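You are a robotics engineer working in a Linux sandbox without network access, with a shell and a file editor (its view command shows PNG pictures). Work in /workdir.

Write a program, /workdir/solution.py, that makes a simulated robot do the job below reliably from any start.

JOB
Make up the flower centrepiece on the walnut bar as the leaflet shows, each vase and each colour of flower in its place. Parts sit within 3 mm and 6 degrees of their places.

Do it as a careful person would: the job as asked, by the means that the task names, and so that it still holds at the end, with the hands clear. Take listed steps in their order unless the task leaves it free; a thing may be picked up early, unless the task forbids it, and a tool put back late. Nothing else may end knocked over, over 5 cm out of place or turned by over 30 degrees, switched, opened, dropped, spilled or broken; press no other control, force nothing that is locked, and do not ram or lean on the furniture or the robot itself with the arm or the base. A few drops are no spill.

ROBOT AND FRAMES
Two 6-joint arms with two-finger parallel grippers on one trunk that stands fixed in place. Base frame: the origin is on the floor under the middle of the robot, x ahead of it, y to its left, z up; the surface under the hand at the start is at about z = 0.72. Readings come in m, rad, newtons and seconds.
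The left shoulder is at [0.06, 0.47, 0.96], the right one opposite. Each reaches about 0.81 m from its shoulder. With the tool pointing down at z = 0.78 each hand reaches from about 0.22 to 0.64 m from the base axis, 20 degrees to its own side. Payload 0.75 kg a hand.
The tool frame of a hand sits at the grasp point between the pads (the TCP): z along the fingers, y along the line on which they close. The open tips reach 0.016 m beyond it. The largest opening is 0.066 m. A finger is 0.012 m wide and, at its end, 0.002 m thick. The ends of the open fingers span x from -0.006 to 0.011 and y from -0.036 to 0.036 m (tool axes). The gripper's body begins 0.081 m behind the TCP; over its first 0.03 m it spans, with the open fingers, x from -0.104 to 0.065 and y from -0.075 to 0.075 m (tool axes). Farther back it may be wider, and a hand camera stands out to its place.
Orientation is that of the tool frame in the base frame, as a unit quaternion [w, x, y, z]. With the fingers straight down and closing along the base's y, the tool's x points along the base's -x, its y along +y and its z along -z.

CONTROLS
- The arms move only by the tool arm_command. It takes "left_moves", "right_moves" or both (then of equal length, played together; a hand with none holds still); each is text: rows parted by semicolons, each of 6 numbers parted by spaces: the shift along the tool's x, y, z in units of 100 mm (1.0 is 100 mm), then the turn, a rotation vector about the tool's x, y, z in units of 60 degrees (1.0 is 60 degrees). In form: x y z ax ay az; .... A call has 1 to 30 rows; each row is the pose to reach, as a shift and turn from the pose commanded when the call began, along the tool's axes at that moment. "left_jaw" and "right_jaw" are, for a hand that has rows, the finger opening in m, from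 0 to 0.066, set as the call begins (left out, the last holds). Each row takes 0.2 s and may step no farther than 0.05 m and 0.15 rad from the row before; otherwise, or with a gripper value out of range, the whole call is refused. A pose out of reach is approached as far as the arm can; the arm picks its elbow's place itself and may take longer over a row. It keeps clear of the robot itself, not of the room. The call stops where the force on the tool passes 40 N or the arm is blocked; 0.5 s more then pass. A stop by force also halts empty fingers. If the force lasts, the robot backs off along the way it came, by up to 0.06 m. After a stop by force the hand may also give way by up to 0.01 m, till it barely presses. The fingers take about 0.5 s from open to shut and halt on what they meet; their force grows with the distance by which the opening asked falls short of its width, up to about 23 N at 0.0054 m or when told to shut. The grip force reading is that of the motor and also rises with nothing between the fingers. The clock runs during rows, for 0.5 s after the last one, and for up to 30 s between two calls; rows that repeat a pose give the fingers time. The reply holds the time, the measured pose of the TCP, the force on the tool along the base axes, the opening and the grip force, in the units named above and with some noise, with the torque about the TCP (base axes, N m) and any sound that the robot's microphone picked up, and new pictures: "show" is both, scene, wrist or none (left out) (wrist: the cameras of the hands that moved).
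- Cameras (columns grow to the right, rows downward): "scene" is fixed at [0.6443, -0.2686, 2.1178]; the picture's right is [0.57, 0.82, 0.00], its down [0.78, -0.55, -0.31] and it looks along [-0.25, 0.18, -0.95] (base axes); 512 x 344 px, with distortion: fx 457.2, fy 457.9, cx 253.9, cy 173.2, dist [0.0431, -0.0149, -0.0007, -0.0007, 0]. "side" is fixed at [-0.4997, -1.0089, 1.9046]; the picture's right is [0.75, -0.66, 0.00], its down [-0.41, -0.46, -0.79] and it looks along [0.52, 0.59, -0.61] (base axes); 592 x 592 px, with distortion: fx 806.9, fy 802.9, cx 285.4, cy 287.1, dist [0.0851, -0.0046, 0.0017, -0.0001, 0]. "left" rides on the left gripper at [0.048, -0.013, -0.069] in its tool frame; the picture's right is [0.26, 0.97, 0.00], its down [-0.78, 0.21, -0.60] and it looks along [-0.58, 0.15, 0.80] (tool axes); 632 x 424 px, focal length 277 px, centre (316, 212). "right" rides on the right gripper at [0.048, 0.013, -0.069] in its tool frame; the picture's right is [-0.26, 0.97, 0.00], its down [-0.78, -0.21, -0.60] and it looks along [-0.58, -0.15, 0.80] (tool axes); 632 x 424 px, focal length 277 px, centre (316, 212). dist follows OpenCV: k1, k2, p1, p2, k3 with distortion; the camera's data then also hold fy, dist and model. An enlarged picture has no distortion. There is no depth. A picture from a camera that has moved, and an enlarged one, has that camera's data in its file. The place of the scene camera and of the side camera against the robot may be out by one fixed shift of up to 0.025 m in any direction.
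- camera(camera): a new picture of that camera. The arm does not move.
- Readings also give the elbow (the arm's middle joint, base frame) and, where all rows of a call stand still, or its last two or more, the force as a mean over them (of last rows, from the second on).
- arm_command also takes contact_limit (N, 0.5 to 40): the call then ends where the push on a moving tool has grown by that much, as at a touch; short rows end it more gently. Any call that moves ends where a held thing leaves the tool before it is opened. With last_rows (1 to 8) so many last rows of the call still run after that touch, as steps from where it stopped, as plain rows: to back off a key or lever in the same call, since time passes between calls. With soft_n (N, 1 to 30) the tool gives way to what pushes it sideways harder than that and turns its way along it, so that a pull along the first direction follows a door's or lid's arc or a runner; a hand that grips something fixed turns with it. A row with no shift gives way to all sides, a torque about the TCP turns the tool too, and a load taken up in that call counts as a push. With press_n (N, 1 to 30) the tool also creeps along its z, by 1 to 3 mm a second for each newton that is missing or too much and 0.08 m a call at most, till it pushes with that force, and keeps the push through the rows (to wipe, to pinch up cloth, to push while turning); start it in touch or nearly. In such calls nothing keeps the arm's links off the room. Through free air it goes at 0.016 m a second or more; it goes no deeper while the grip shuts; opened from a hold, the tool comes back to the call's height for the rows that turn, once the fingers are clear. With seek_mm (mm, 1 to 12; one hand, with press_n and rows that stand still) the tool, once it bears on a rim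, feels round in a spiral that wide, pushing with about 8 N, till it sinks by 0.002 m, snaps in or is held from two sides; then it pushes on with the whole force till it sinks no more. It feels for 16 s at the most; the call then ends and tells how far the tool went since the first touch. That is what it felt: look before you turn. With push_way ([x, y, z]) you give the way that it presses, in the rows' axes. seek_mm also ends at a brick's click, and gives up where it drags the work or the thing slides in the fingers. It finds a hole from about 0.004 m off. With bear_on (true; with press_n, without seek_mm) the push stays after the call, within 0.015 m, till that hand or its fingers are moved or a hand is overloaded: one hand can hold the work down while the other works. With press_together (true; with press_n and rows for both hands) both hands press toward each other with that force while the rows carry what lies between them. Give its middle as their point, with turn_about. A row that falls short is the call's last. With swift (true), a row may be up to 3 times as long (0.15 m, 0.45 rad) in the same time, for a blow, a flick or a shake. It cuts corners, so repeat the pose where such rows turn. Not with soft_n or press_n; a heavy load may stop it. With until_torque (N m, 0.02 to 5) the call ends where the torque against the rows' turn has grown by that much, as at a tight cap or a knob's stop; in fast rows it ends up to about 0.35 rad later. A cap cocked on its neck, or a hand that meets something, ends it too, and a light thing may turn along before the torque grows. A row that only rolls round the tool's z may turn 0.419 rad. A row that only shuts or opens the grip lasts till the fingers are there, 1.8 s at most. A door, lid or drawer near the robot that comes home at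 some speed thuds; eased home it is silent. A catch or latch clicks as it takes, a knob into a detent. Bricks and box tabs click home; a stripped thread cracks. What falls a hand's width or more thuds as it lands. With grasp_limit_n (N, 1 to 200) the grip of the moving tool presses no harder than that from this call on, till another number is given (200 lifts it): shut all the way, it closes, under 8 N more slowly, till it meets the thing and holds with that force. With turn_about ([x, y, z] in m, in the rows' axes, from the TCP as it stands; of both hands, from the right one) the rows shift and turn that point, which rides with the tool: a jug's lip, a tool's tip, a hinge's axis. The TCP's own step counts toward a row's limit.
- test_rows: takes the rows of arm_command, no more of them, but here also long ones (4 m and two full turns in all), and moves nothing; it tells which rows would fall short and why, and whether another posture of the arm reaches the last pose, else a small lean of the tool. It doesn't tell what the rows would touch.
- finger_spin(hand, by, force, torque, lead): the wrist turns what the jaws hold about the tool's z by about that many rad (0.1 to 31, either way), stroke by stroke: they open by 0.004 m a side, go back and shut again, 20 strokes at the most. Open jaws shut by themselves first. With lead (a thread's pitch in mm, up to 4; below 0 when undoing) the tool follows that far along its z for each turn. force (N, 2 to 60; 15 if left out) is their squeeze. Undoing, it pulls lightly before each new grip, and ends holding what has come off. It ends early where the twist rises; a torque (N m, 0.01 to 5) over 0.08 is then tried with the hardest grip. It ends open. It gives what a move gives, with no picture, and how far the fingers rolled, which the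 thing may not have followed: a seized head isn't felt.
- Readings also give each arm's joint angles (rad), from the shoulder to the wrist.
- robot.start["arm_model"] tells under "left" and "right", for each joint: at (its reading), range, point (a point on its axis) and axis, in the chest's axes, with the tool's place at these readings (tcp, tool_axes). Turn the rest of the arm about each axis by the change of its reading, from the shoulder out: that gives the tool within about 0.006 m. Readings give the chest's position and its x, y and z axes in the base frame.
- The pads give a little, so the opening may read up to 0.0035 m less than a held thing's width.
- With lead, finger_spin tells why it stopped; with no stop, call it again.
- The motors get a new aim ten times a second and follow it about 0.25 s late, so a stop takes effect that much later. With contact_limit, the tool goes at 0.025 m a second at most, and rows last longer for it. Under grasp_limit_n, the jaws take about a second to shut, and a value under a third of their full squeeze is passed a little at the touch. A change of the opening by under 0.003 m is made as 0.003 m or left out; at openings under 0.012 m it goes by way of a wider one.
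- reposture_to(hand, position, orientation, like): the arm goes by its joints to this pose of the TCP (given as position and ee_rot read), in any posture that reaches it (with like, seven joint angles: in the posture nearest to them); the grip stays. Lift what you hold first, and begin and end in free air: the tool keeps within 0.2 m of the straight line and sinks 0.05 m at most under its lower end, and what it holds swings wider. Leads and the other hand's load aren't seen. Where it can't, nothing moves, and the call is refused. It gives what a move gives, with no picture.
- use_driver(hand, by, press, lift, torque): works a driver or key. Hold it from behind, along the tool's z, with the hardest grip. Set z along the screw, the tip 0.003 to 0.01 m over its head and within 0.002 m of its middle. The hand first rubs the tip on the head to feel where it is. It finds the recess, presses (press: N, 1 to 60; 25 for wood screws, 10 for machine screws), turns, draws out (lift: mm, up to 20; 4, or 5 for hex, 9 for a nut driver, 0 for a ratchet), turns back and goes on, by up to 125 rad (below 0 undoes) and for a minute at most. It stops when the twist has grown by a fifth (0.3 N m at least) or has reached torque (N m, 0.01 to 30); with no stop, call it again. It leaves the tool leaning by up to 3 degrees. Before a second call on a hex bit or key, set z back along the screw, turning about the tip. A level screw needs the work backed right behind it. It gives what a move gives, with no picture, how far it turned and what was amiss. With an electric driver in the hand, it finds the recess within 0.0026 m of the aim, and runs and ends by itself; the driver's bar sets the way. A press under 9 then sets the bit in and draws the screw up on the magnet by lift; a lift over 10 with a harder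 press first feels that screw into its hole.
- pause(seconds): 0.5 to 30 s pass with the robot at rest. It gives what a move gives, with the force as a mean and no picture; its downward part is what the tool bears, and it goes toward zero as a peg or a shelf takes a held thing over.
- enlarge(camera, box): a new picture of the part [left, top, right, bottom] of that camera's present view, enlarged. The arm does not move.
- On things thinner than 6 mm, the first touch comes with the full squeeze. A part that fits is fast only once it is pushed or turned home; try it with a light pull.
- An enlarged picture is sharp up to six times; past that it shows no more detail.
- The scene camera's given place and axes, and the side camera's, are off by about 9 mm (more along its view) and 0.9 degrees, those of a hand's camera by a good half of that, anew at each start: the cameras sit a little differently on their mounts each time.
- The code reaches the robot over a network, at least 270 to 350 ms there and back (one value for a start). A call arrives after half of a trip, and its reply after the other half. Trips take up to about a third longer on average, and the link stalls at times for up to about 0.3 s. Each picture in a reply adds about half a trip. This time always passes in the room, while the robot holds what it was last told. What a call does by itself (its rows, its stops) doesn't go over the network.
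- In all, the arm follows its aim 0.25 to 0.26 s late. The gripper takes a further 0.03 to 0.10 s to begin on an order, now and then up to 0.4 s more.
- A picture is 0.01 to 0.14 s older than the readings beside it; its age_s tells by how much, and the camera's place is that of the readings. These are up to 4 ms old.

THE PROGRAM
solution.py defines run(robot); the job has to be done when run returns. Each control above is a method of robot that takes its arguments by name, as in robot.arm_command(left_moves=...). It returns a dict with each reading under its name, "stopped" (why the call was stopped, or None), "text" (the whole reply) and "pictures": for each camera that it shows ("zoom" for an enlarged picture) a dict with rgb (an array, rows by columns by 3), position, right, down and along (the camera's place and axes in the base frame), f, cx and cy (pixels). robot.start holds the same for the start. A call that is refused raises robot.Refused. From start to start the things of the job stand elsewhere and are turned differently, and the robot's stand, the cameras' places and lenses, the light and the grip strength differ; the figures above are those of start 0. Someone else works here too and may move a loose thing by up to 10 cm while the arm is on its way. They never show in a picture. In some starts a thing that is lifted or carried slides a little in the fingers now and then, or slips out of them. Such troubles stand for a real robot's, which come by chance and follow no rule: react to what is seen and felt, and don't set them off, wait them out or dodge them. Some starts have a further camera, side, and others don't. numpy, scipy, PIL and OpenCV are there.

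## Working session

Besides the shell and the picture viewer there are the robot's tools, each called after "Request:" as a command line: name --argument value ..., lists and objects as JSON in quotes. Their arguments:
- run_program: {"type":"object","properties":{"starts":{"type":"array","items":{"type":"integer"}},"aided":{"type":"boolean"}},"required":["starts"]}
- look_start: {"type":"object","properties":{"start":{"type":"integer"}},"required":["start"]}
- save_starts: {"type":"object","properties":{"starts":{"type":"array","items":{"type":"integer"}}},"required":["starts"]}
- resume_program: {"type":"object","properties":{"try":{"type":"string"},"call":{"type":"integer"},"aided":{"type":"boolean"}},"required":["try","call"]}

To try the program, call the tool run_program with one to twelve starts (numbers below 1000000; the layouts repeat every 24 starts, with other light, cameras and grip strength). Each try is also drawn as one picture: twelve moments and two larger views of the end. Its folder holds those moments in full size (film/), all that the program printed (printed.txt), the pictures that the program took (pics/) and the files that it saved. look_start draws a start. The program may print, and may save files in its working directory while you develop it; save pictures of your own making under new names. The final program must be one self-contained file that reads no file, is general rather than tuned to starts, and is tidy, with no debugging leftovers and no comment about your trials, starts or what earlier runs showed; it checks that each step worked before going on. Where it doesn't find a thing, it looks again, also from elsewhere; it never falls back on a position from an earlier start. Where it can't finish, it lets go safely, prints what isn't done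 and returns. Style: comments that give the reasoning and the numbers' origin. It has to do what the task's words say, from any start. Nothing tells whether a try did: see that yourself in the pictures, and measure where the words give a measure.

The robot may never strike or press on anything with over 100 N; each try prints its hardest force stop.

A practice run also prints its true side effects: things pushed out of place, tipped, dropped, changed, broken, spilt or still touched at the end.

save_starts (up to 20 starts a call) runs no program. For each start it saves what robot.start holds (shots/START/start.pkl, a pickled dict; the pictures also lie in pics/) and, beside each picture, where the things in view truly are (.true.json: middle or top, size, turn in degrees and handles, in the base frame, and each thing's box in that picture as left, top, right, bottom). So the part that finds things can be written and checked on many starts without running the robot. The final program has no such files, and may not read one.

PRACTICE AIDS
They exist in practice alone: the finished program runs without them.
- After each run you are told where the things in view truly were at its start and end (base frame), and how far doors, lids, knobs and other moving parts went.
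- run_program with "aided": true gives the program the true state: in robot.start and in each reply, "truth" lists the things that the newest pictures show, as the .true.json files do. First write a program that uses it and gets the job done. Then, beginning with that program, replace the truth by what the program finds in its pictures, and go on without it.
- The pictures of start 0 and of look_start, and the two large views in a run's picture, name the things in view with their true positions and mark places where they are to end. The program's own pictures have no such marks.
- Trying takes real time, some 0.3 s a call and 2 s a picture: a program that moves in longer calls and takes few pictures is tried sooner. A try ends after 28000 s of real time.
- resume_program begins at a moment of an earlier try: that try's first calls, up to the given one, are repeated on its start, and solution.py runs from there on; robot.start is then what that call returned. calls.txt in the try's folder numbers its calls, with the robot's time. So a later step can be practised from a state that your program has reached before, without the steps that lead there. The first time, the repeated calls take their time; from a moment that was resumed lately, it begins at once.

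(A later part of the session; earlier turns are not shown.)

Request:
run_program --starts '[63,40,43,65,44,48,50,51,52,53,54,55]' --aided true

```text
start 63: the program did not end by itself; ended at 615 s after 252 calls; force stops 0; side effects: none; picture: runs/028_start63/film.png
truly, at the start (base frame, m): walnut bar middle [0.506, 0.02, 0.735], turned -97.0 degrees; short bud vase middle [0.519, 0.371, 0.757], turned -61.0 degrees; chrysanthemum middle [0.473, -0.293, 0.795], turned -94.0 degrees; tall bud vase middle [0.614, 0.386, 0.772], turned -97.0 degrees; chrysanthemum middle [0.526, -0.355, 0.795], turned -94.0 degrees; short bud vase middle [0.463, 0.391, 0.757], turned -69.0 degrees; chrysanthemum middle [0.417, -0.289, 0.795], turned -94.0 degrees; tall bud vase middle [0.516, 0.323, 0.772], turned -102.0 degrees; chrysanthemum middle [0.412, -0.347, 0.795], turned -94.0 degrees; short bud vase middle [0.579, 0.263, 0.757], turned -60.0 degrees; chrysanthemum middle [0.583, -0.359, 0.795], turned -94.0 degrees; tall bud vase middle [0.467, 0.315, 0.772], turned -100.0 degrees; chrysanthemum middle [0.587, -0.301, 0.795], turned -94.0 degrees; short bud vase middle [0.472, 0.255, 0.757], turned -94.0 degrees; chrysanthemum middle [0.469, -0.351, 0.795], turned -94.0 degrees; candle cup middle [0.373, 0.098, 0.737], turned -100.0 degrees
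truly, at the end (base frame, m): walnut bar middle [0.506, 0.02, 0.735], turned -97.0 degrees; short bud vase middle [0.519, 0.371, 0.757], turned -61.0 degrees; chrysanthemum middle [0.473, -0.293, 0.795], turned -94.0 degrees; tall bud vase middle [0.52, -0.087, 0.784], turned -123.0 degrees; chrysanthemum middle [0.526, -0.355, 0.795], turned -94.0 degrees; short bud vase middle [0.463, 0.391, 0.757], turned -69.0 degrees; chrysanthemum middle [0.417, -0.289, 0.795], turned -94.0 degrees; tall bud vase middle [0.546, 0.12, 0.784], turned 2.0 degrees; chrysanthemum middle [0.412, -0.347, 0.795], turned -94.0 degrees; short bud vase middle [0.579, 0.263, 0.757], turned -60.0 degrees; chrysanthemum middle [0.583, -0.359, 0.795], turned -94.0 degrees; tall bud vase middle [0.533, 0.018, 0.784], turned 159.0 degrees; chrysanthemum middle [0.587, -0.301, 0.795], turned -94.0 degrees; short bud vase middle [0.472, 0.255, 0.757], turned -94.0 degrees; chrysanthemum middle [0.469, -0.351, 0.795], turned -94.0 degrees; candle cup middle [0.373, 0.098, 0.737], turned -100.0 degrees

start 40: the program ran to its end; ended at 4918 s after 2059 calls; force stops 0; side effects: none; picture: runs/028_start40/film.png
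truly, at the start (base frame, m): walnut bar middle [0.481, -0.015, 0.735], turned -79.0 degrees; short bud vase middle [0.43, 0.34, 0.757], turned -77.0 degrees; chrysanthemum middle [0.377, -0.338, 0.795], turned -84.0 degrees; tall bud vase middle [0.603, 0.309, 0.772], turned -57.0 degrees; chrysanthemum middle [0.44, -0.39, 0.795], turned -84.0 degrees; short bud vase middle [0.361, 0.336, 0.757], turned -107.0 degrees; chrysanthemum middle [0.321, -0.344, 0.795], turned -84.0 degrees; tall bud vase middle [0.465, 0.266, 0.772], turned -76.0 degrees; chrysanthemum middle [0.327, -0.402, 0.795], turned -84.0 degrees; short bud vase middle [0.49, 0.328, 0.757], turned -70.0 degrees; chrysanthemum middle [0.497, -0.384, 0.795], turned -84.0 degrees; tall bud vase middle [0.418, 0.267, 0.772], turned -92.0 degrees; chrysanthemum middle [0.491, -0.326, 0.795], turned -84.0 degrees; short bud vase middle [0.393, 0.211, 0.757], turned -99.0 degrees; chrysanthemum middle [0.383, -0.396, 0.795], turned -84.0 degrees; candle cup middle [0.301, 0.051, 0.737], turned -75.0 degrees
truly, at the end (base frame, m): walnut bar middle [0.481, -0.015, 0.735], turned -79.0 degrees; short bud vase middle [0.519, -0.061, 0.769], turned 115.0 degrees; chrysanthemum middle [0.473, 0.144, 0.811], turned 159.0 degrees; tall bud vase middle [0.529, -0.111, 0.784], turned -166.0 degrees; chrysanthemum middle [0.533, -0.112, 0.841], turned -54.0 degrees; short bud vase middle [0.478, 0.143, 0.769], turned 127.0 degrees; chrysanthemum middle [0.518, -0.066, 0.811], turned 10.0 degrees; tall bud vase middle [0.508, -0.009, 0.784], turned -176.0 degrees; chrysanthemum middle [0.492, 0.094, 0.841], turned -98.0 degrees; short bud vase middle [0.539, -0.163, 0.769], turned -123.0 degrees; chrysanthemum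 middle [0.493, 0.04, 0.811], turned -13.0 degrees; tall bud vase middle [0.488, 0.092, 0.784], turned -132.0 degrees; chrysanthemum middle [0.513, -0.008, 0.841], turned 0.0 degrees; short bud vase middle [0.498, 0.041, 0.769], turned -151.0 degrees; chrysanthemum middle [0.539, -0.167, 0.811], turned -3.0 degrees; candle cup middle [0.436, 0.081, 0.749], turned 16.0 degrees
The centrepiece is made up.

start 43: the program ran to its end; ended at 4398 s after 1740 calls; force stops 0; side effects: none; picture: runs/028_start43/film.png
truly, at the start (base frame, m): walnut bar middle [0.457, -0.043, 0.735], turned -97.0 degrees; short bud vase middle [0.465, 0.331, 0.757], turned -88.0 degrees; chrysanthemum middle [0.346, -0.333, 0.795], turned -70.0 degrees; tall bud vase middle [0.496, 0.385, 0.772], turned -98.0 degrees; chrysanthemum middle [0.419, -0.368, 0.795], turned -70.0 degrees; short bud vase middle [0.515, 0.342, 0.757], turned -86.0 degrees; chrysanthemum middle [0.292, -0.353, 0.795], turned -70.0 degrees; tall bud vase middle [0.571, 0.208, 0.772], turned -101.0 degrees; chrysanthemum middle [0.313, -0.408, 0.795], turned -70.0 degrees; short bud vase middle [0.605, 0.293, 0.757], turned -59.0 degrees; chrysanthemum middle [0.473, -0.348, 0.795], turned -70.0 degrees; tall bud vase middle [0.378, 0.23, 0.772], turned -126.0 degrees; chrysanthemum middle [0.453, -0.294, 0.795], turned -70.0 degrees; short bud vase middle [0.46, 0.224, 0.757], turned -78.0 degrees; chrysanthemum middle [0.366, -0.388, 0.795], turned -70.0 degrees; candle cup middle [0.315, 0.047, 0.737], turned -77.0 degrees
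truly, at the end (base frame, m): walnut bar middle [0.457, -0.043, 0.735], turned -97.0 degrees; short bud vase middle [0.491, 0.006, 0.769], turned -154.0 degrees; chrysanthemum middle [0.501, 0.113, 0.811], turned 137.0 degrees; tall bud vase middle [0.485, -0.047, 0.784], turned -59.0 degrees; chrysanthemum middle [0.477, -0.15, 0.841], turned -87.0 degrees; short bud vase middle [0.478, -0.098, 0.769], turned 138.0 degrees; chrysanthemum middle [0.474, -0.098, 0.811], turned -35.0 degrees; tall bud vase middle [0.472, -0.149, 0.784], turned -154.0 degrees; chrysanthemum middle [0.502, 0.056, 0.841], turned -111.0 degrees; short bud vase middle [0.466, -0.201, 0.769], turned -75.0 degrees; chrysanthemum middle [0.486, 0.005, 0.811], turned 138.0 degrees; tall bud vase middle [0.498, 0.058, 0.784], turned -166.0 degrees; chrysanthemum middle [0.489, -0.046, 0.841], turned -20.0 degrees; short bud vase middle [0.504, 0.109, 0.769], turned -166.0 degrees; chrysanthemum middle [0.462, -0.204, 0.811], turned -21.0 degrees; candle cup middle [0.419, -0.142, 0.749], turned -112.0 degrees
The centrepiece is made up.

start 65: the program ran to its end; ended at 3232 s after 1298 calls; force stops 0; side effects: none; picture: runs/028_start65/film.png
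truly, at the start (base frame, m): walnut bar middle [0.509, -0.049, 0.735], turned -86.0 degrees; short bud vase middle [0.372, 0.226, 0.757], turned -91.0 degrees; chrysanthemum middle [0.451, -0.335, 0.795], turned -123.0 degrees; tall bud vase middle [0.533, 0.389, 0.772], turned -87.0 degrees; chrysanthemum middle [0.467, -0.415, 0.795], turned -123.0 degrees; short bud vase middle [0.402, 0.373, 0.757], turned -112.0 degrees; chrysanthemum middle [0.404, -0.304, 0.795], turned -123.0 degrees; tall bud vase middle [0.438, 0.25, 0.772], turned -91.0 degrees; chrysanthemum middle [0.372, -0.352, 0.795], turned -123.0 degrees; short bud vase middle [0.455, 0.3, 0.757], turned -96.0 degrees; chrysanthemum middle [0.515, -0.446, 0.795], turned -123.0 degrees; tall bud vase middle [0.555, 0.233, 0.772], turned -87.0 degrees; chrysanthemum middle [0.547, -0.398, 0.795], turned -123.0 degrees; short bud vase middle [0.491, 0.234, 0.757], turned -75.0 degrees; chrysanthemum middle [0.419, -0.384, 0.795], turned -123.0 degrees; candle cup middle [0.379, 0.0, 0.737], turned -65.0 degrees
truly, at the end (base frame, m): walnut bar middle [0.509, -0.049, 0.735], turned -86.0 degrees; short bud vase middle [0.524, 0.109, 0.769], turned -71.0 degrees; chrysanthemum middle [0.546, -0.207, 0.811], turned -45.0 degrees; tall bud vase middle [0.528, 0.058, 0.784], turned -40.0 degrees; chrysanthemum middle [0.549, -0.151, 0.841], turned -78.0 degrees; short bud vase middle [0.548, -0.203, 0.769], turned -132.0 degrees; chrysanthemum middle [0.536, -0.1, 0.811], turned -55.0 degrees; tall bud vase middle [0.537, -0.047, 0.784], turned -6.0 degrees; chrysanthemum middle [0.533, 0.06, 0.841], turned -95.0 degrees; short bud vase middle [0.54, -0.099, 0.769], turned -168.0 degrees; chrysanthemum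 middle [0.528, 0.005, 0.811], turned 157.0 degrees; tall bud vase middle [0.544, -0.151, 0.784], turned 162.0 degrees; chrysanthemum middle [0.542, -0.046, 0.841], turned -6.0 degrees; short bud vase middle [0.533, 0.005, 0.769], turned -110.0 degrees; chrysanthemum middle [0.521, 0.106, 0.811], turned -52.0 degrees; candle cup middle [0.492, -0.153, 0.749], turned -95.0 degrees
The centrepiece is made up.

start 44: the program ran to its end; ended at 3213 s after 1277 calls; force stops 0; side effects: none; picture: runs/028_start44/film.png
truly, at the start (base frame, m): walnut bar middle [0.438, -0.023, 0.735], turned -93.0 degrees; short bud vase middle [0.371, 0.274, 0.757], turned -67.0 degrees; chrysanthemum middle [0.352, -0.319, 0.795], turned -94.0 degrees; tall bud vase middle [0.597, 0.356, 0.772], turned -63.0 degrees; chrysanthemum middle [0.405, -0.381, 0.795], turned -94.0 degrees; short bud vase middle [0.469, 0.408, 0.757], turned -73.0 degrees; chrysanthemum middle [0.295, -0.316, 0.795], turned -94.0 degrees; tall bud vase middle [0.568, 0.307, 0.772], turned -78.0 degrees; chrysanthemum middle [0.292, -0.374, 0.795], turned -94.0 degrees; short bud vase middle [0.512, 0.287, 0.757], turned -97.0 degrees; chrysanthemum middle [0.462, -0.385, 0.795], turned -94.0 degrees; tall bud vase middle [0.539, 0.205, 0.772], turned -110.0 degrees; chrysanthemum middle [0.466, -0.327, 0.795], turned -94.0 degrees; short bud vase middle [0.464, 0.216, 0.757], turned -115.0 degrees; chrysanthemum middle [0.349, -0.377, 0.795], turned -94.0 degrees; candle cup middle [0.316, -0.001, 0.737], turned -98.0 degrees
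truly, at the end (base frame, m): walnut bar middle [0.438, -0.024, 0.735], turned -93.0 degrees; short bud vase middle [0.463, -0.077, 0.769], turned 116.0 degrees; chrysanthemum middle [0.471, 0.136, 0.811], turned 88.0 degrees; tall bud vase middle [0.465, -0.024, 0.784], turned -37.0 degrees; chrysanthemum middle [0.465, -0.129, 0.841], turned -81.0 degrees; short bud vase middle [0.459, -0.181, 0.769], turned 59.0 degrees; chrysanthemum middle [0.463, 0.026, 0.811], turned -15.0 degrees; tall bud vase middle [0.47, 0.079, 0.784], turned -152.0 degrees; chrysanthemum middle [0.473, 0.082, 0.841], turned -120.0 degrees; short bud vase middle [0.473, 0.131, 0.769], turned -175.0 degrees; chrysanthemum middle [0.458, -0.077, 0.811], turned -46.0 degrees; tall bud vase middle [0.46, -0.129, 0.784], turned 119.0 degrees; chrysanthemum middle [0.47, -0.024, 0.841], turned -17.0 degrees; short bud vase middle [0.468, 0.027, 0.769], turned -159.0 degrees; chrysanthemum middle [0.454, -0.183, 0.811], turned -42.0 degrees; candle cup middle [0.417, 0.081, 0.749], turned -69.0 degrees
The centrepiece is made up.

start 48: the program ran to its end; ended at 4038 s after 1640 calls; force stops 0; side effects: none; picture: runs/028_start48/film.png
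truly, at the start (base frame, m): walnut bar middle [0.481, -0.035, 0.735], turned -81.0 degrees; short bud vase middle [0.491, 0.335, 0.757], turned -72.0 degrees; chrysanthemum middle [0.382, -0.33, 0.795], turned -117.0 degrees; tall bud vase middle [0.538, 0.391, 0.772], turned -85.0 degrees; chrysanthemum middle [0.407, -0.408, 0.795], turned -117.0 degrees; short bud vase middle [0.333, 0.355, 0.757], turned -91.0 degrees; chrysanthemum middle [0.331, -0.305, 0.795], turned -117.0 degrees; tall bud vase middle [0.388, 0.294, 0.772], turned -97.0 degrees; chrysanthemum middle [0.305, -0.356, 0.795], turned -117.0 degrees; short bud vase middle [0.434, 0.26, 0.757], turned -94.0 degrees; chrysanthemum middle [0.458, -0.434, 0.795], turned -117.0 degrees; tall bud vase middle [0.568, 0.239, 0.772], turned -112.0 degrees; chrysanthemum middle [0.484, -0.382, 0.795], turned -117.0 degrees; short bud vase middle [0.502, 0.242, 0.757], turned -63.0 degrees; chrysanthemum middle [0.356, -0.382, 0.795], turned -117.0 degrees; candle cup middle [0.28, 0.053, 0.737], turned -61.0 degrees
truly, at the end (base frame, m): walnut bar middle [0.481, -0.035, 0.735], turned -81.0 degrees; short bud vase middle [0.5, 0.02, 0.769], turned 21.0 degrees; chrysanthemum middle [0.48, 0.126, 0.811], turned 140.0 degrees; tall bud vase middle [0.508, -0.03, 0.784], turned -54.0 degrees; chrysanthemum middle [0.497, 0.074, 0.841], turned -34.0 degrees; short bud vase middle [0.485, 0.124, 0.769], turned 142.0 degrees; chrysanthemum middle [0.505, 0.022, 0.811], turned 3.0 degrees; tall bud vase middle [0.492, 0.072, 0.784], turned -48.0 degrees; chrysanthemum middle [0.529, -0.132, 0.841], turned -116.0 degrees; short bud vase middle [0.533, -0.186, 0.769], turned -147.0 degrees; chrysanthemum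 middle [0.512, -0.083, 0.811], turned -25.0 degrees; tall bud vase middle [0.525, -0.134, 0.784], turned 60.0 degrees; chrysanthemum middle [0.513, -0.028, 0.841], turned -9.0 degrees; short bud vase middle [0.517, -0.082, 0.769], turned -171.0 degrees; chrysanthemum middle [0.533, -0.19, 0.811], turned -124.0 degrees; candle cup middle [0.44, 0.063, 0.749], turned 47.0 degrees
The centrepiece is made up.

start 50: the program ran to its end; ended at 3411 s after 1319 calls; force stops 0; side effects: none; picture: runs/028_start50/film.png
truly, at the start (base frame, m): walnut bar middle [0.47, -0.028, 0.735], turned -104.0 degrees; short bud vase middle [0.439, 0.357, 0.757], turned -109.0 degrees; chrysanthemum middle [0.44, -0.341, 0.795], turned -106.0 degrees; tall bud vase middle [0.513, 0.37, 0.772], turned -66.0 degrees; chrysanthemum middle [0.479, -0.412, 0.795], turned -106.0 degrees; short bud vase middle [0.247, 0.331, 0.757], turned -79.0 degrees; chrysanthemum middle [0.385, -0.326, 0.795], turned -106.0 degrees; tall bud vase middle [0.371, 0.284, 0.772], turned -115.0 degrees; chrysanthemum middle [0.369, -0.381, 0.795], turned -106.0 degrees; short bud vase middle [0.382, 0.218, 0.757], turned -65.0 degrees; chrysanthemum middle [0.534, -0.428, 0.795], turned -106.0 degrees; tall bud vase middle [0.507, 0.235, 0.772], turned -60.0 degrees; chrysanthemum middle [0.549, -0.372, 0.795], turned -106.0 degrees; short bud vase middle [0.448, 0.204, 0.757], turned -105.0 degrees; chrysanthemum middle [0.424, -0.397, 0.795], turned -106.0 degrees; candle cup middle [0.322, 0.054, 0.737], turned -76.0 degrees
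truly, at the end (base frame, m): walnut bar middle [0.47, -0.028, 0.735], turned -104.0 degrees; short bud vase middle [0.459, -0.186, 0.769], turned 7.0 degrees; chrysanthemum middle [0.454, -0.187, 0.811], turned -62.0 degrees; tall bud vase middle [0.497, -0.034, 0.784], turned -1.0 degrees; chrysanthemum middle [0.528, 0.065, 0.841], turned -36.0 degrees; short bud vase middle [0.484, -0.085, 0.769], turned -40.0 degrees; chrysanthemum middle [0.48, -0.083, 0.811], turned -54.0 degrees; tall bud vase middle [0.523, 0.066, 0.784], turned -82.0 degrees; chrysanthemum middle [0.476, -0.136, 0.841], turned -151.0 degrees; short bud vase middle [0.51, 0.016, 0.769], turned -145.0 degrees; chrysanthemum middle [0.506, 0.017, 0.811], turned -64.0 degrees; tall bud vase middle [0.471, -0.136, 0.784], turned 29.0 degrees; chrysanthemum middle [0.502, -0.033, 0.841], turned -22.0 degrees; short bud vase middle [0.536, 0.117, 0.769], turned -77.0 degrees; chrysanthemum middle [0.532, 0.12, 0.811], turned -67.0 degrees; candle cup middle [0.418, -0.122, 0.749], turned -131.0 degrees
The centrepiece is made up.

start 51: the program ran to its end; ended at 3871 s after 1577 calls; force stops 0; side effects: none; picture: runs/028_start51/film.png
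truly, at the start (base frame, m): walnut bar middle [0.492, -0.057, 0.735], turned -87.0 degrees; short bud vase middle [0.498, 0.377, 0.757], turned -110.0 degrees; chrysanthemum middle [0.384, -0.323, 0.795], turned -91.0 degrees; tall bud vase middle [0.616, 0.325, 0.772], turned -107.0 degrees; chrysanthemum middle [0.44, -0.382, 0.795], turned -91.0 degrees; short bud vase middle [0.417, 0.343, 0.757], turned -100.0 degrees; chrysanthemum middle [0.327, -0.323, 0.795], turned -91.0 degrees; tall bud vase middle [0.467, 0.263, 0.772], turned -74.0 degrees; chrysanthemum middle [0.326, -0.381, 0.795], turned -91.0 degrees; short bud vase middle [0.547, 0.313, 0.757], turned -89.0 degrees; chrysanthemum middle [0.497, -0.383, 0.795], turned -91.0 degrees; tall bud vase middle [0.525, 0.219, 0.772], turned -83.0 degrees; chrysanthemum middle [0.498, -0.325, 0.795], turned -91.0 degrees; short bud vase middle [0.398, 0.236, 0.757], turned -83.0 degrees; chrysanthemum middle [0.383, -0.381, 0.795], turned -91.0 degrees; candle cup middle [0.383, 0.07, 0.737], turned -83.0 degrees
truly, at the end (base frame, m): walnut bar middle [0.492, -0.057, 0.735], turned -87.0 degrees; short bud vase middle [0.522, -0.108, 0.769], turned 25.0 degrees; chrysanthemum middle [0.525, -0.215, 0.811], turned -44.0 degrees; tall bud vase middle [0.525, -0.16, 0.784], turned 0.0 degrees; chrysanthemum middle [0.53, -0.16, 0.841], turned -71.0 degrees; short bud vase middle [0.512, 0.099, 0.769], turned 157.0 degrees; chrysanthemum middle [0.512, -0.004, 0.811], turned -7.0 degrees; tall bud vase middle [0.515, 0.048, 0.784], turned -47.0 degrees; chrysanthemum middle [0.519, 0.051, 0.841], turned -114.0 degrees; short bud vase middle [0.528, -0.211, 0.769], turned 49.0 degrees; chrysanthemum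 middle [0.518, -0.108, 0.811], turned 178.0 degrees; tall bud vase middle [0.52, -0.055, 0.784], turned -145.0 degrees; chrysanthemum middle [0.525, -0.055, 0.841], turned -23.0 degrees; short bud vase middle [0.517, -0.003, 0.769], turned -146.0 degrees; chrysanthemum middle [0.51, 0.103, 0.811], turned -76.0 degrees; candle cup middle [0.462, 0.045, 0.749], turned -92.0 degrees
The centrepiece is made up.

start 52: the program ran to its end; ended at 3783 s after 1511 calls; force stops 0; side effects: none; picture: runs/028_start52/film.png
truly, at the start (base frame, m): walnut bar middle [0.511, -0.028, 0.735], turned -85.0 degrees; short bud vase middle [0.459, 0.296, 0.757], turned -69.0 degrees; chrysanthemum middle [0.408, -0.334, 0.795], turned -116.0 degrees; tall bud vase middle [0.562, 0.338, 0.772], turned -80.0 degrees; chrysanthemum middle [0.435, -0.411, 0.795], turned -116.0 degrees; short bud vase middle [0.305, 0.362, 0.757], turned -57.0 degrees; chrysanthemum middle [0.357, -0.309, 0.795], turned -116.0 degrees; tall bud vase middle [0.562, 0.231, 0.772], turned -109.0 degrees; chrysanthemum middle [0.332, -0.361, 0.795], turned -116.0 degrees; short bud vase middle [0.511, 0.325, 0.757], turned -108.0 degrees; chrysanthemum middle [0.486, -0.435, 0.795], turned -116.0 degrees; tall bud vase middle [0.399, 0.235, 0.772], turned -76.0 degrees; chrysanthemum middle [0.511, -0.383, 0.795], turned -116.0 degrees; short bud vase middle [0.507, 0.205, 0.757], turned -74.0 degrees; chrysanthemum middle [0.383, -0.386, 0.795], turned -116.0 degrees; candle cup middle [0.297, 0.036, 0.737], turned -111.0 degrees
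truly, at the end (base frame, m): walnut bar middle [0.511, -0.028, 0.735], turned -85.0 degrees; short bud vase middle [0.543, -0.077, 0.769], turned 113.0 degrees; chrysanthemum middle [0.522, 0.134, 0.811], turned 146.0 degrees; tall bud vase middle [0.529, 0.078, 0.784], turned -144.0 degrees; chrysanthemum middle [0.553, -0.128, 0.841], turned -70.0 degrees; short bud vase middle [0.534, 0.026, 0.769], turned 69.0 degrees; chrysanthemum middle [0.54, -0.074, 0.811], turned -19.0 degrees; tall bud vase middle [0.539, -0.025, 0.784], turned -171.0 degrees; chrysanthemum middle [0.534, 0.078, 0.841], turned -63.0 degrees; short bud vase middle [0.553, -0.182, 0.769], turned 128.0 degrees; chrysanthemum middle [0.538, 0.026, 0.811], turned -35.0 degrees; tall bud vase middle [0.548, -0.13, 0.784], turned 171.0 degrees; chrysanthemum middle [0.543, -0.025, 0.841], turned -12.0 degrees; short bud vase middle [0.524, 0.13, 0.769], turned -138.0 degrees; chrysanthemum middle [0.55, -0.186, 0.811], turned -130.0 degrees; candle cup middle [0.486, -0.03, 0.749], turned 177.0 degrees
The centrepiece is made up.

start 53: the program ran to its end; ended at 4142 s after 1505 calls; force stops 0; side effects: none; picture: runs/028_start53/film.png
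truly, at the start (base frame, m): walnut bar middle [0.469, -0.026, 0.735], turned -103.0 degrees; short bud vase middle [0.469, 0.321, 0.757], turned -84.0 degrees; chrysanthemum middle [0.38, -0.306, 0.795], turned -91.0 degrees; tall bud vase middle [0.519, 0.387, 0.772], turned -104.0 degrees; chrysanthemum middle [0.436, -0.365, 0.795], turned -91.0 degrees; short bud vase middle [0.326, 0.376, 0.757], turned -119.0 degrees; chrysanthemum middle [0.323, -0.304, 0.795], turned -91.0 degrees; tall bud vase middle [0.405, 0.281, 0.772], turned -82.0 degrees; chrysanthemum middle [0.322, -0.362, 0.795], turned -91.0 degrees; short bud vase middle [0.578, 0.3, 0.757], turned -115.0 degrees; chrysanthemum middle [0.493, -0.366, 0.795], turned -91.0 degrees; tall bud vase middle [0.573, 0.244, 0.772], turned -94.0 degrees; chrysanthemum middle [0.494, -0.308, 0.795], turned -91.0 degrees; short bud vase middle [0.525, 0.205, 0.757], turned -50.0 degrees; chrysanthemum middle [0.379, -0.364, 0.795], turned -91.0 degrees; candle cup middle [0.322, 0.029, 0.737], turned -66.0 degrees
truly, at the end (base frame, m): walnut bar middle [0.469, -0.025, 0.735], turned -103.0 degrees; short bud vase middle [0.531, 0.121, 0.769], turned 178.0 degrees; chrysanthemum middle [0.53, 0.125, 0.811], turned 94.0 degrees; tall bud vase middle [0.496, -0.031, 0.784], turned -66.0 degrees; chrysanthemum middle [0.477, -0.133, 0.841], turned -91.0 degrees; short bud vase middle [0.461, -0.184, 0.769], turned 140.0 degrees; chrysanthemum middle [0.48, -0.08, 0.811], turned -28.0 degrees; tall bud vase middle [0.521, 0.07, 0.784], turned -151.0 degrees; chrysanthemum middle [0.525, 0.073, 0.841], turned -106.0 degrees; short bud vase middle [0.484, -0.082, 0.769], turned -165.0 degrees; chrysanthemum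 middle [0.503, 0.021, 0.811], turned -58.0 degrees; tall bud vase middle [0.472, -0.133, 0.784], turned 111.0 degrees; chrysanthemum middle [0.501, -0.031, 0.841], turned -24.0 degrees; short bud vase middle [0.508, 0.02, 0.769], turned -76.0 degrees; chrysanthemum middle [0.457, -0.182, 0.811], turned -163.0 degrees; candle cup middle [0.468, 0.081, 0.749], turned -40.0 degrees
Put there, but not seen there: the tealight at socket 10.

start 54: the program ran to its end; ended at 4955 s after 1723 calls; force stops 0; side effects: none; picture: runs/028_start54/film.png
truly, at the start (base frame, m): walnut bar middle [0.475, -0.014, 0.735], turned -83.0 degrees; short bud vase middle [0.487, 0.355, 0.757], turned -90.0 degrees; chrysanthemum middle [0.383, -0.305, 0.795], turned -97.0 degrees; tall bud vase middle [0.575, 0.344, 0.772], turned -64.0 degrees; chrysanthemum middle [0.432, -0.369, 0.795], turned -97.0 degrees; short bud vase middle [0.4, 0.356, 0.757], turned -60.0 degrees; chrysanthemum middle [0.326, -0.298, 0.795], turned -97.0 degrees; tall bud vase middle [0.401, 0.264, 0.772], turned -108.0 degrees; chrysanthemum middle [0.319, -0.355, 0.795], turned -97.0 degrees; short bud vase middle [0.512, 0.305, 0.757], turned -65.0 degrees; chrysanthemum middle [0.489, -0.376, 0.795], turned -97.0 degrees; tall bud vase middle [0.51, 0.22, 0.772], turned -58.0 degrees; chrysanthemum middle [0.496, -0.319, 0.795], turned -97.0 degrees; short bud vase middle [0.453, 0.246, 0.757], turned -73.0 degrees; chrysanthemum middle [0.376, -0.362, 0.795], turned -97.0 degrees; candle cup middle [0.298, 0.054, 0.737], turned -104.0 degrees
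truly, at the end (base frame, m): walnut bar middle [0.475, -0.014, 0.735], turned -83.0 degrees; short bud vase middle [0.509, -0.063, 0.769], turned 44.0 degrees; chrysanthemum middle [0.48, 0.145, 0.811], turned 173.0 degrees; tall bud vase middle [0.504, -0.01, 0.784], turned -34.0 degrees; chrysanthemum middle [0.496, 0.093, 0.841], turned -15.0 degrees; short bud vase middle [0.486, 0.144, 0.769], turned 176.0 degrees; chrysanthemum middle [0.286, 0.061, 0.732], turned 2.0 degrees; tall bud vase middle [0.491, 0.093, 0.784], turned -180.0 degrees; chrysanthemum middle [0.519, -0.113, 0.841], turned -131.0 degrees; short bud vase middle [0.521, -0.166, 0.769], turned 113.0 degrees; chrysanthemum middle [0.501, 0.043, 0.811], turned 7.0 degrees; tall bud vase middle [0.515, -0.114, 0.784], turned 177.0 degrees; chrysanthemum middle [0.501, -0.015, 0.841], turned -5.0 degrees; short bud vase middle [0.497, 0.04, 0.769], turned -110.0 degrees; chrysanthemum middle [0.52, -0.17, 0.811], turned -88.0 degrees; candle cup middle [0.45, -0.017, 0.749], turned -158.0 degrees
Given up: the right arm stopped: stopped in row 16 (right hand): the held thing left the tool; the commanded pose is now the measured one
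Not done: the white flower at socket 5.

start 55: the program ran to its end; ended at 3708 s after 1544 calls; force stops 0; side effects: none; picture: runs/028_start55/film.png
truly, at the start (base frame, m): walnut bar middle [0.585, -0.029, 0.735], turned -101.0 degrees; short bud vase middle [0.668, 0.313, 0.757], turned -114.0 degrees; chrysanthemum middle [0.507, -0.327, 0.795], turned -119.0 degrees; tall bud vase middle [0.747, 0.308, 0.772], turned -116.0 degrees; chrysanthemum middle [0.529, -0.405, 0.795], turned -119.0 degrees; short bud vase middle [0.553, 0.38, 0.757], turned -107.0 degrees; chrysanthemum middle [0.457, -0.299, 0.795], turned -119.0 degrees; tall bud vase middle [0.53, 0.272, 0.772], turned -88.0 degrees; chrysanthemum middle [0.429, -0.35, 0.795], turned -119.0 degrees; short bud vase middle [0.634, 0.244, 0.757], turned -94.0 degrees; chrysanthemum middle [0.579, -0.432, 0.795], turned -119.0 degrees; tall bud vase middle [0.632, 0.197, 0.772], turned -113.0 degrees; chrysanthemum middle [0.607, -0.381, 0.795], turned -119.0 degrees; short bud vase middle [0.5, 0.205, 0.757], turned -84.0 degrees; chrysanthemum middle [0.479, -0.378, 0.795], turned -119.0 degrees; candle cup middle [0.426, 0.015, 0.737], turned -84.0 degrees
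truly, at the end (base frame, m): walnut bar middle [0.586, -0.029, 0.735], turned -101.0 degrees; short bud vase middle [0.642, 0.12, 0.769], turned -112.0 degrees; chrysanthemum middle [0.578, -0.188, 0.811], turned 133.0 degrees; tall bud vase middle [0.593, -0.136, 0.784], turned -139.0 degrees; chrysanthemum middle [0.638, 0.068, 0.841], turned -9.0 degrees; short bud vase middle [0.623, 0.017, 0.769], turned -165.0 degrees; chrysanthemum middle [0.598, -0.085, 0.811], turned -58.0 degrees; tall bud vase middle [0.613, -0.033, 0.784], turned -57.0 degrees; chrysanthemum middle [0.598, -0.135, 0.841], turned 107.0 degrees; short bud vase middle [0.583, -0.187, 0.769], turned -139.0 degrees; chrysanthemum middle [0.618, 0.019, 0.811], turned -3.0 degrees; tall bud vase middle [0.633, 0.069, 0.784], turned 176.0 degrees; chrysanthemum middle [0.616, -0.03, 0.841], turned -18.0 degrees; short bud vase middle [0.603, -0.085, 0.769], turned 156.0 degrees; chrysanthemum middle [0.641, 0.124, 0.811], turned -58.0 degrees; candle cup middle [0.541, -0.125, 0.749], turned -115.0 degrees
The centrepiece is made up.
```

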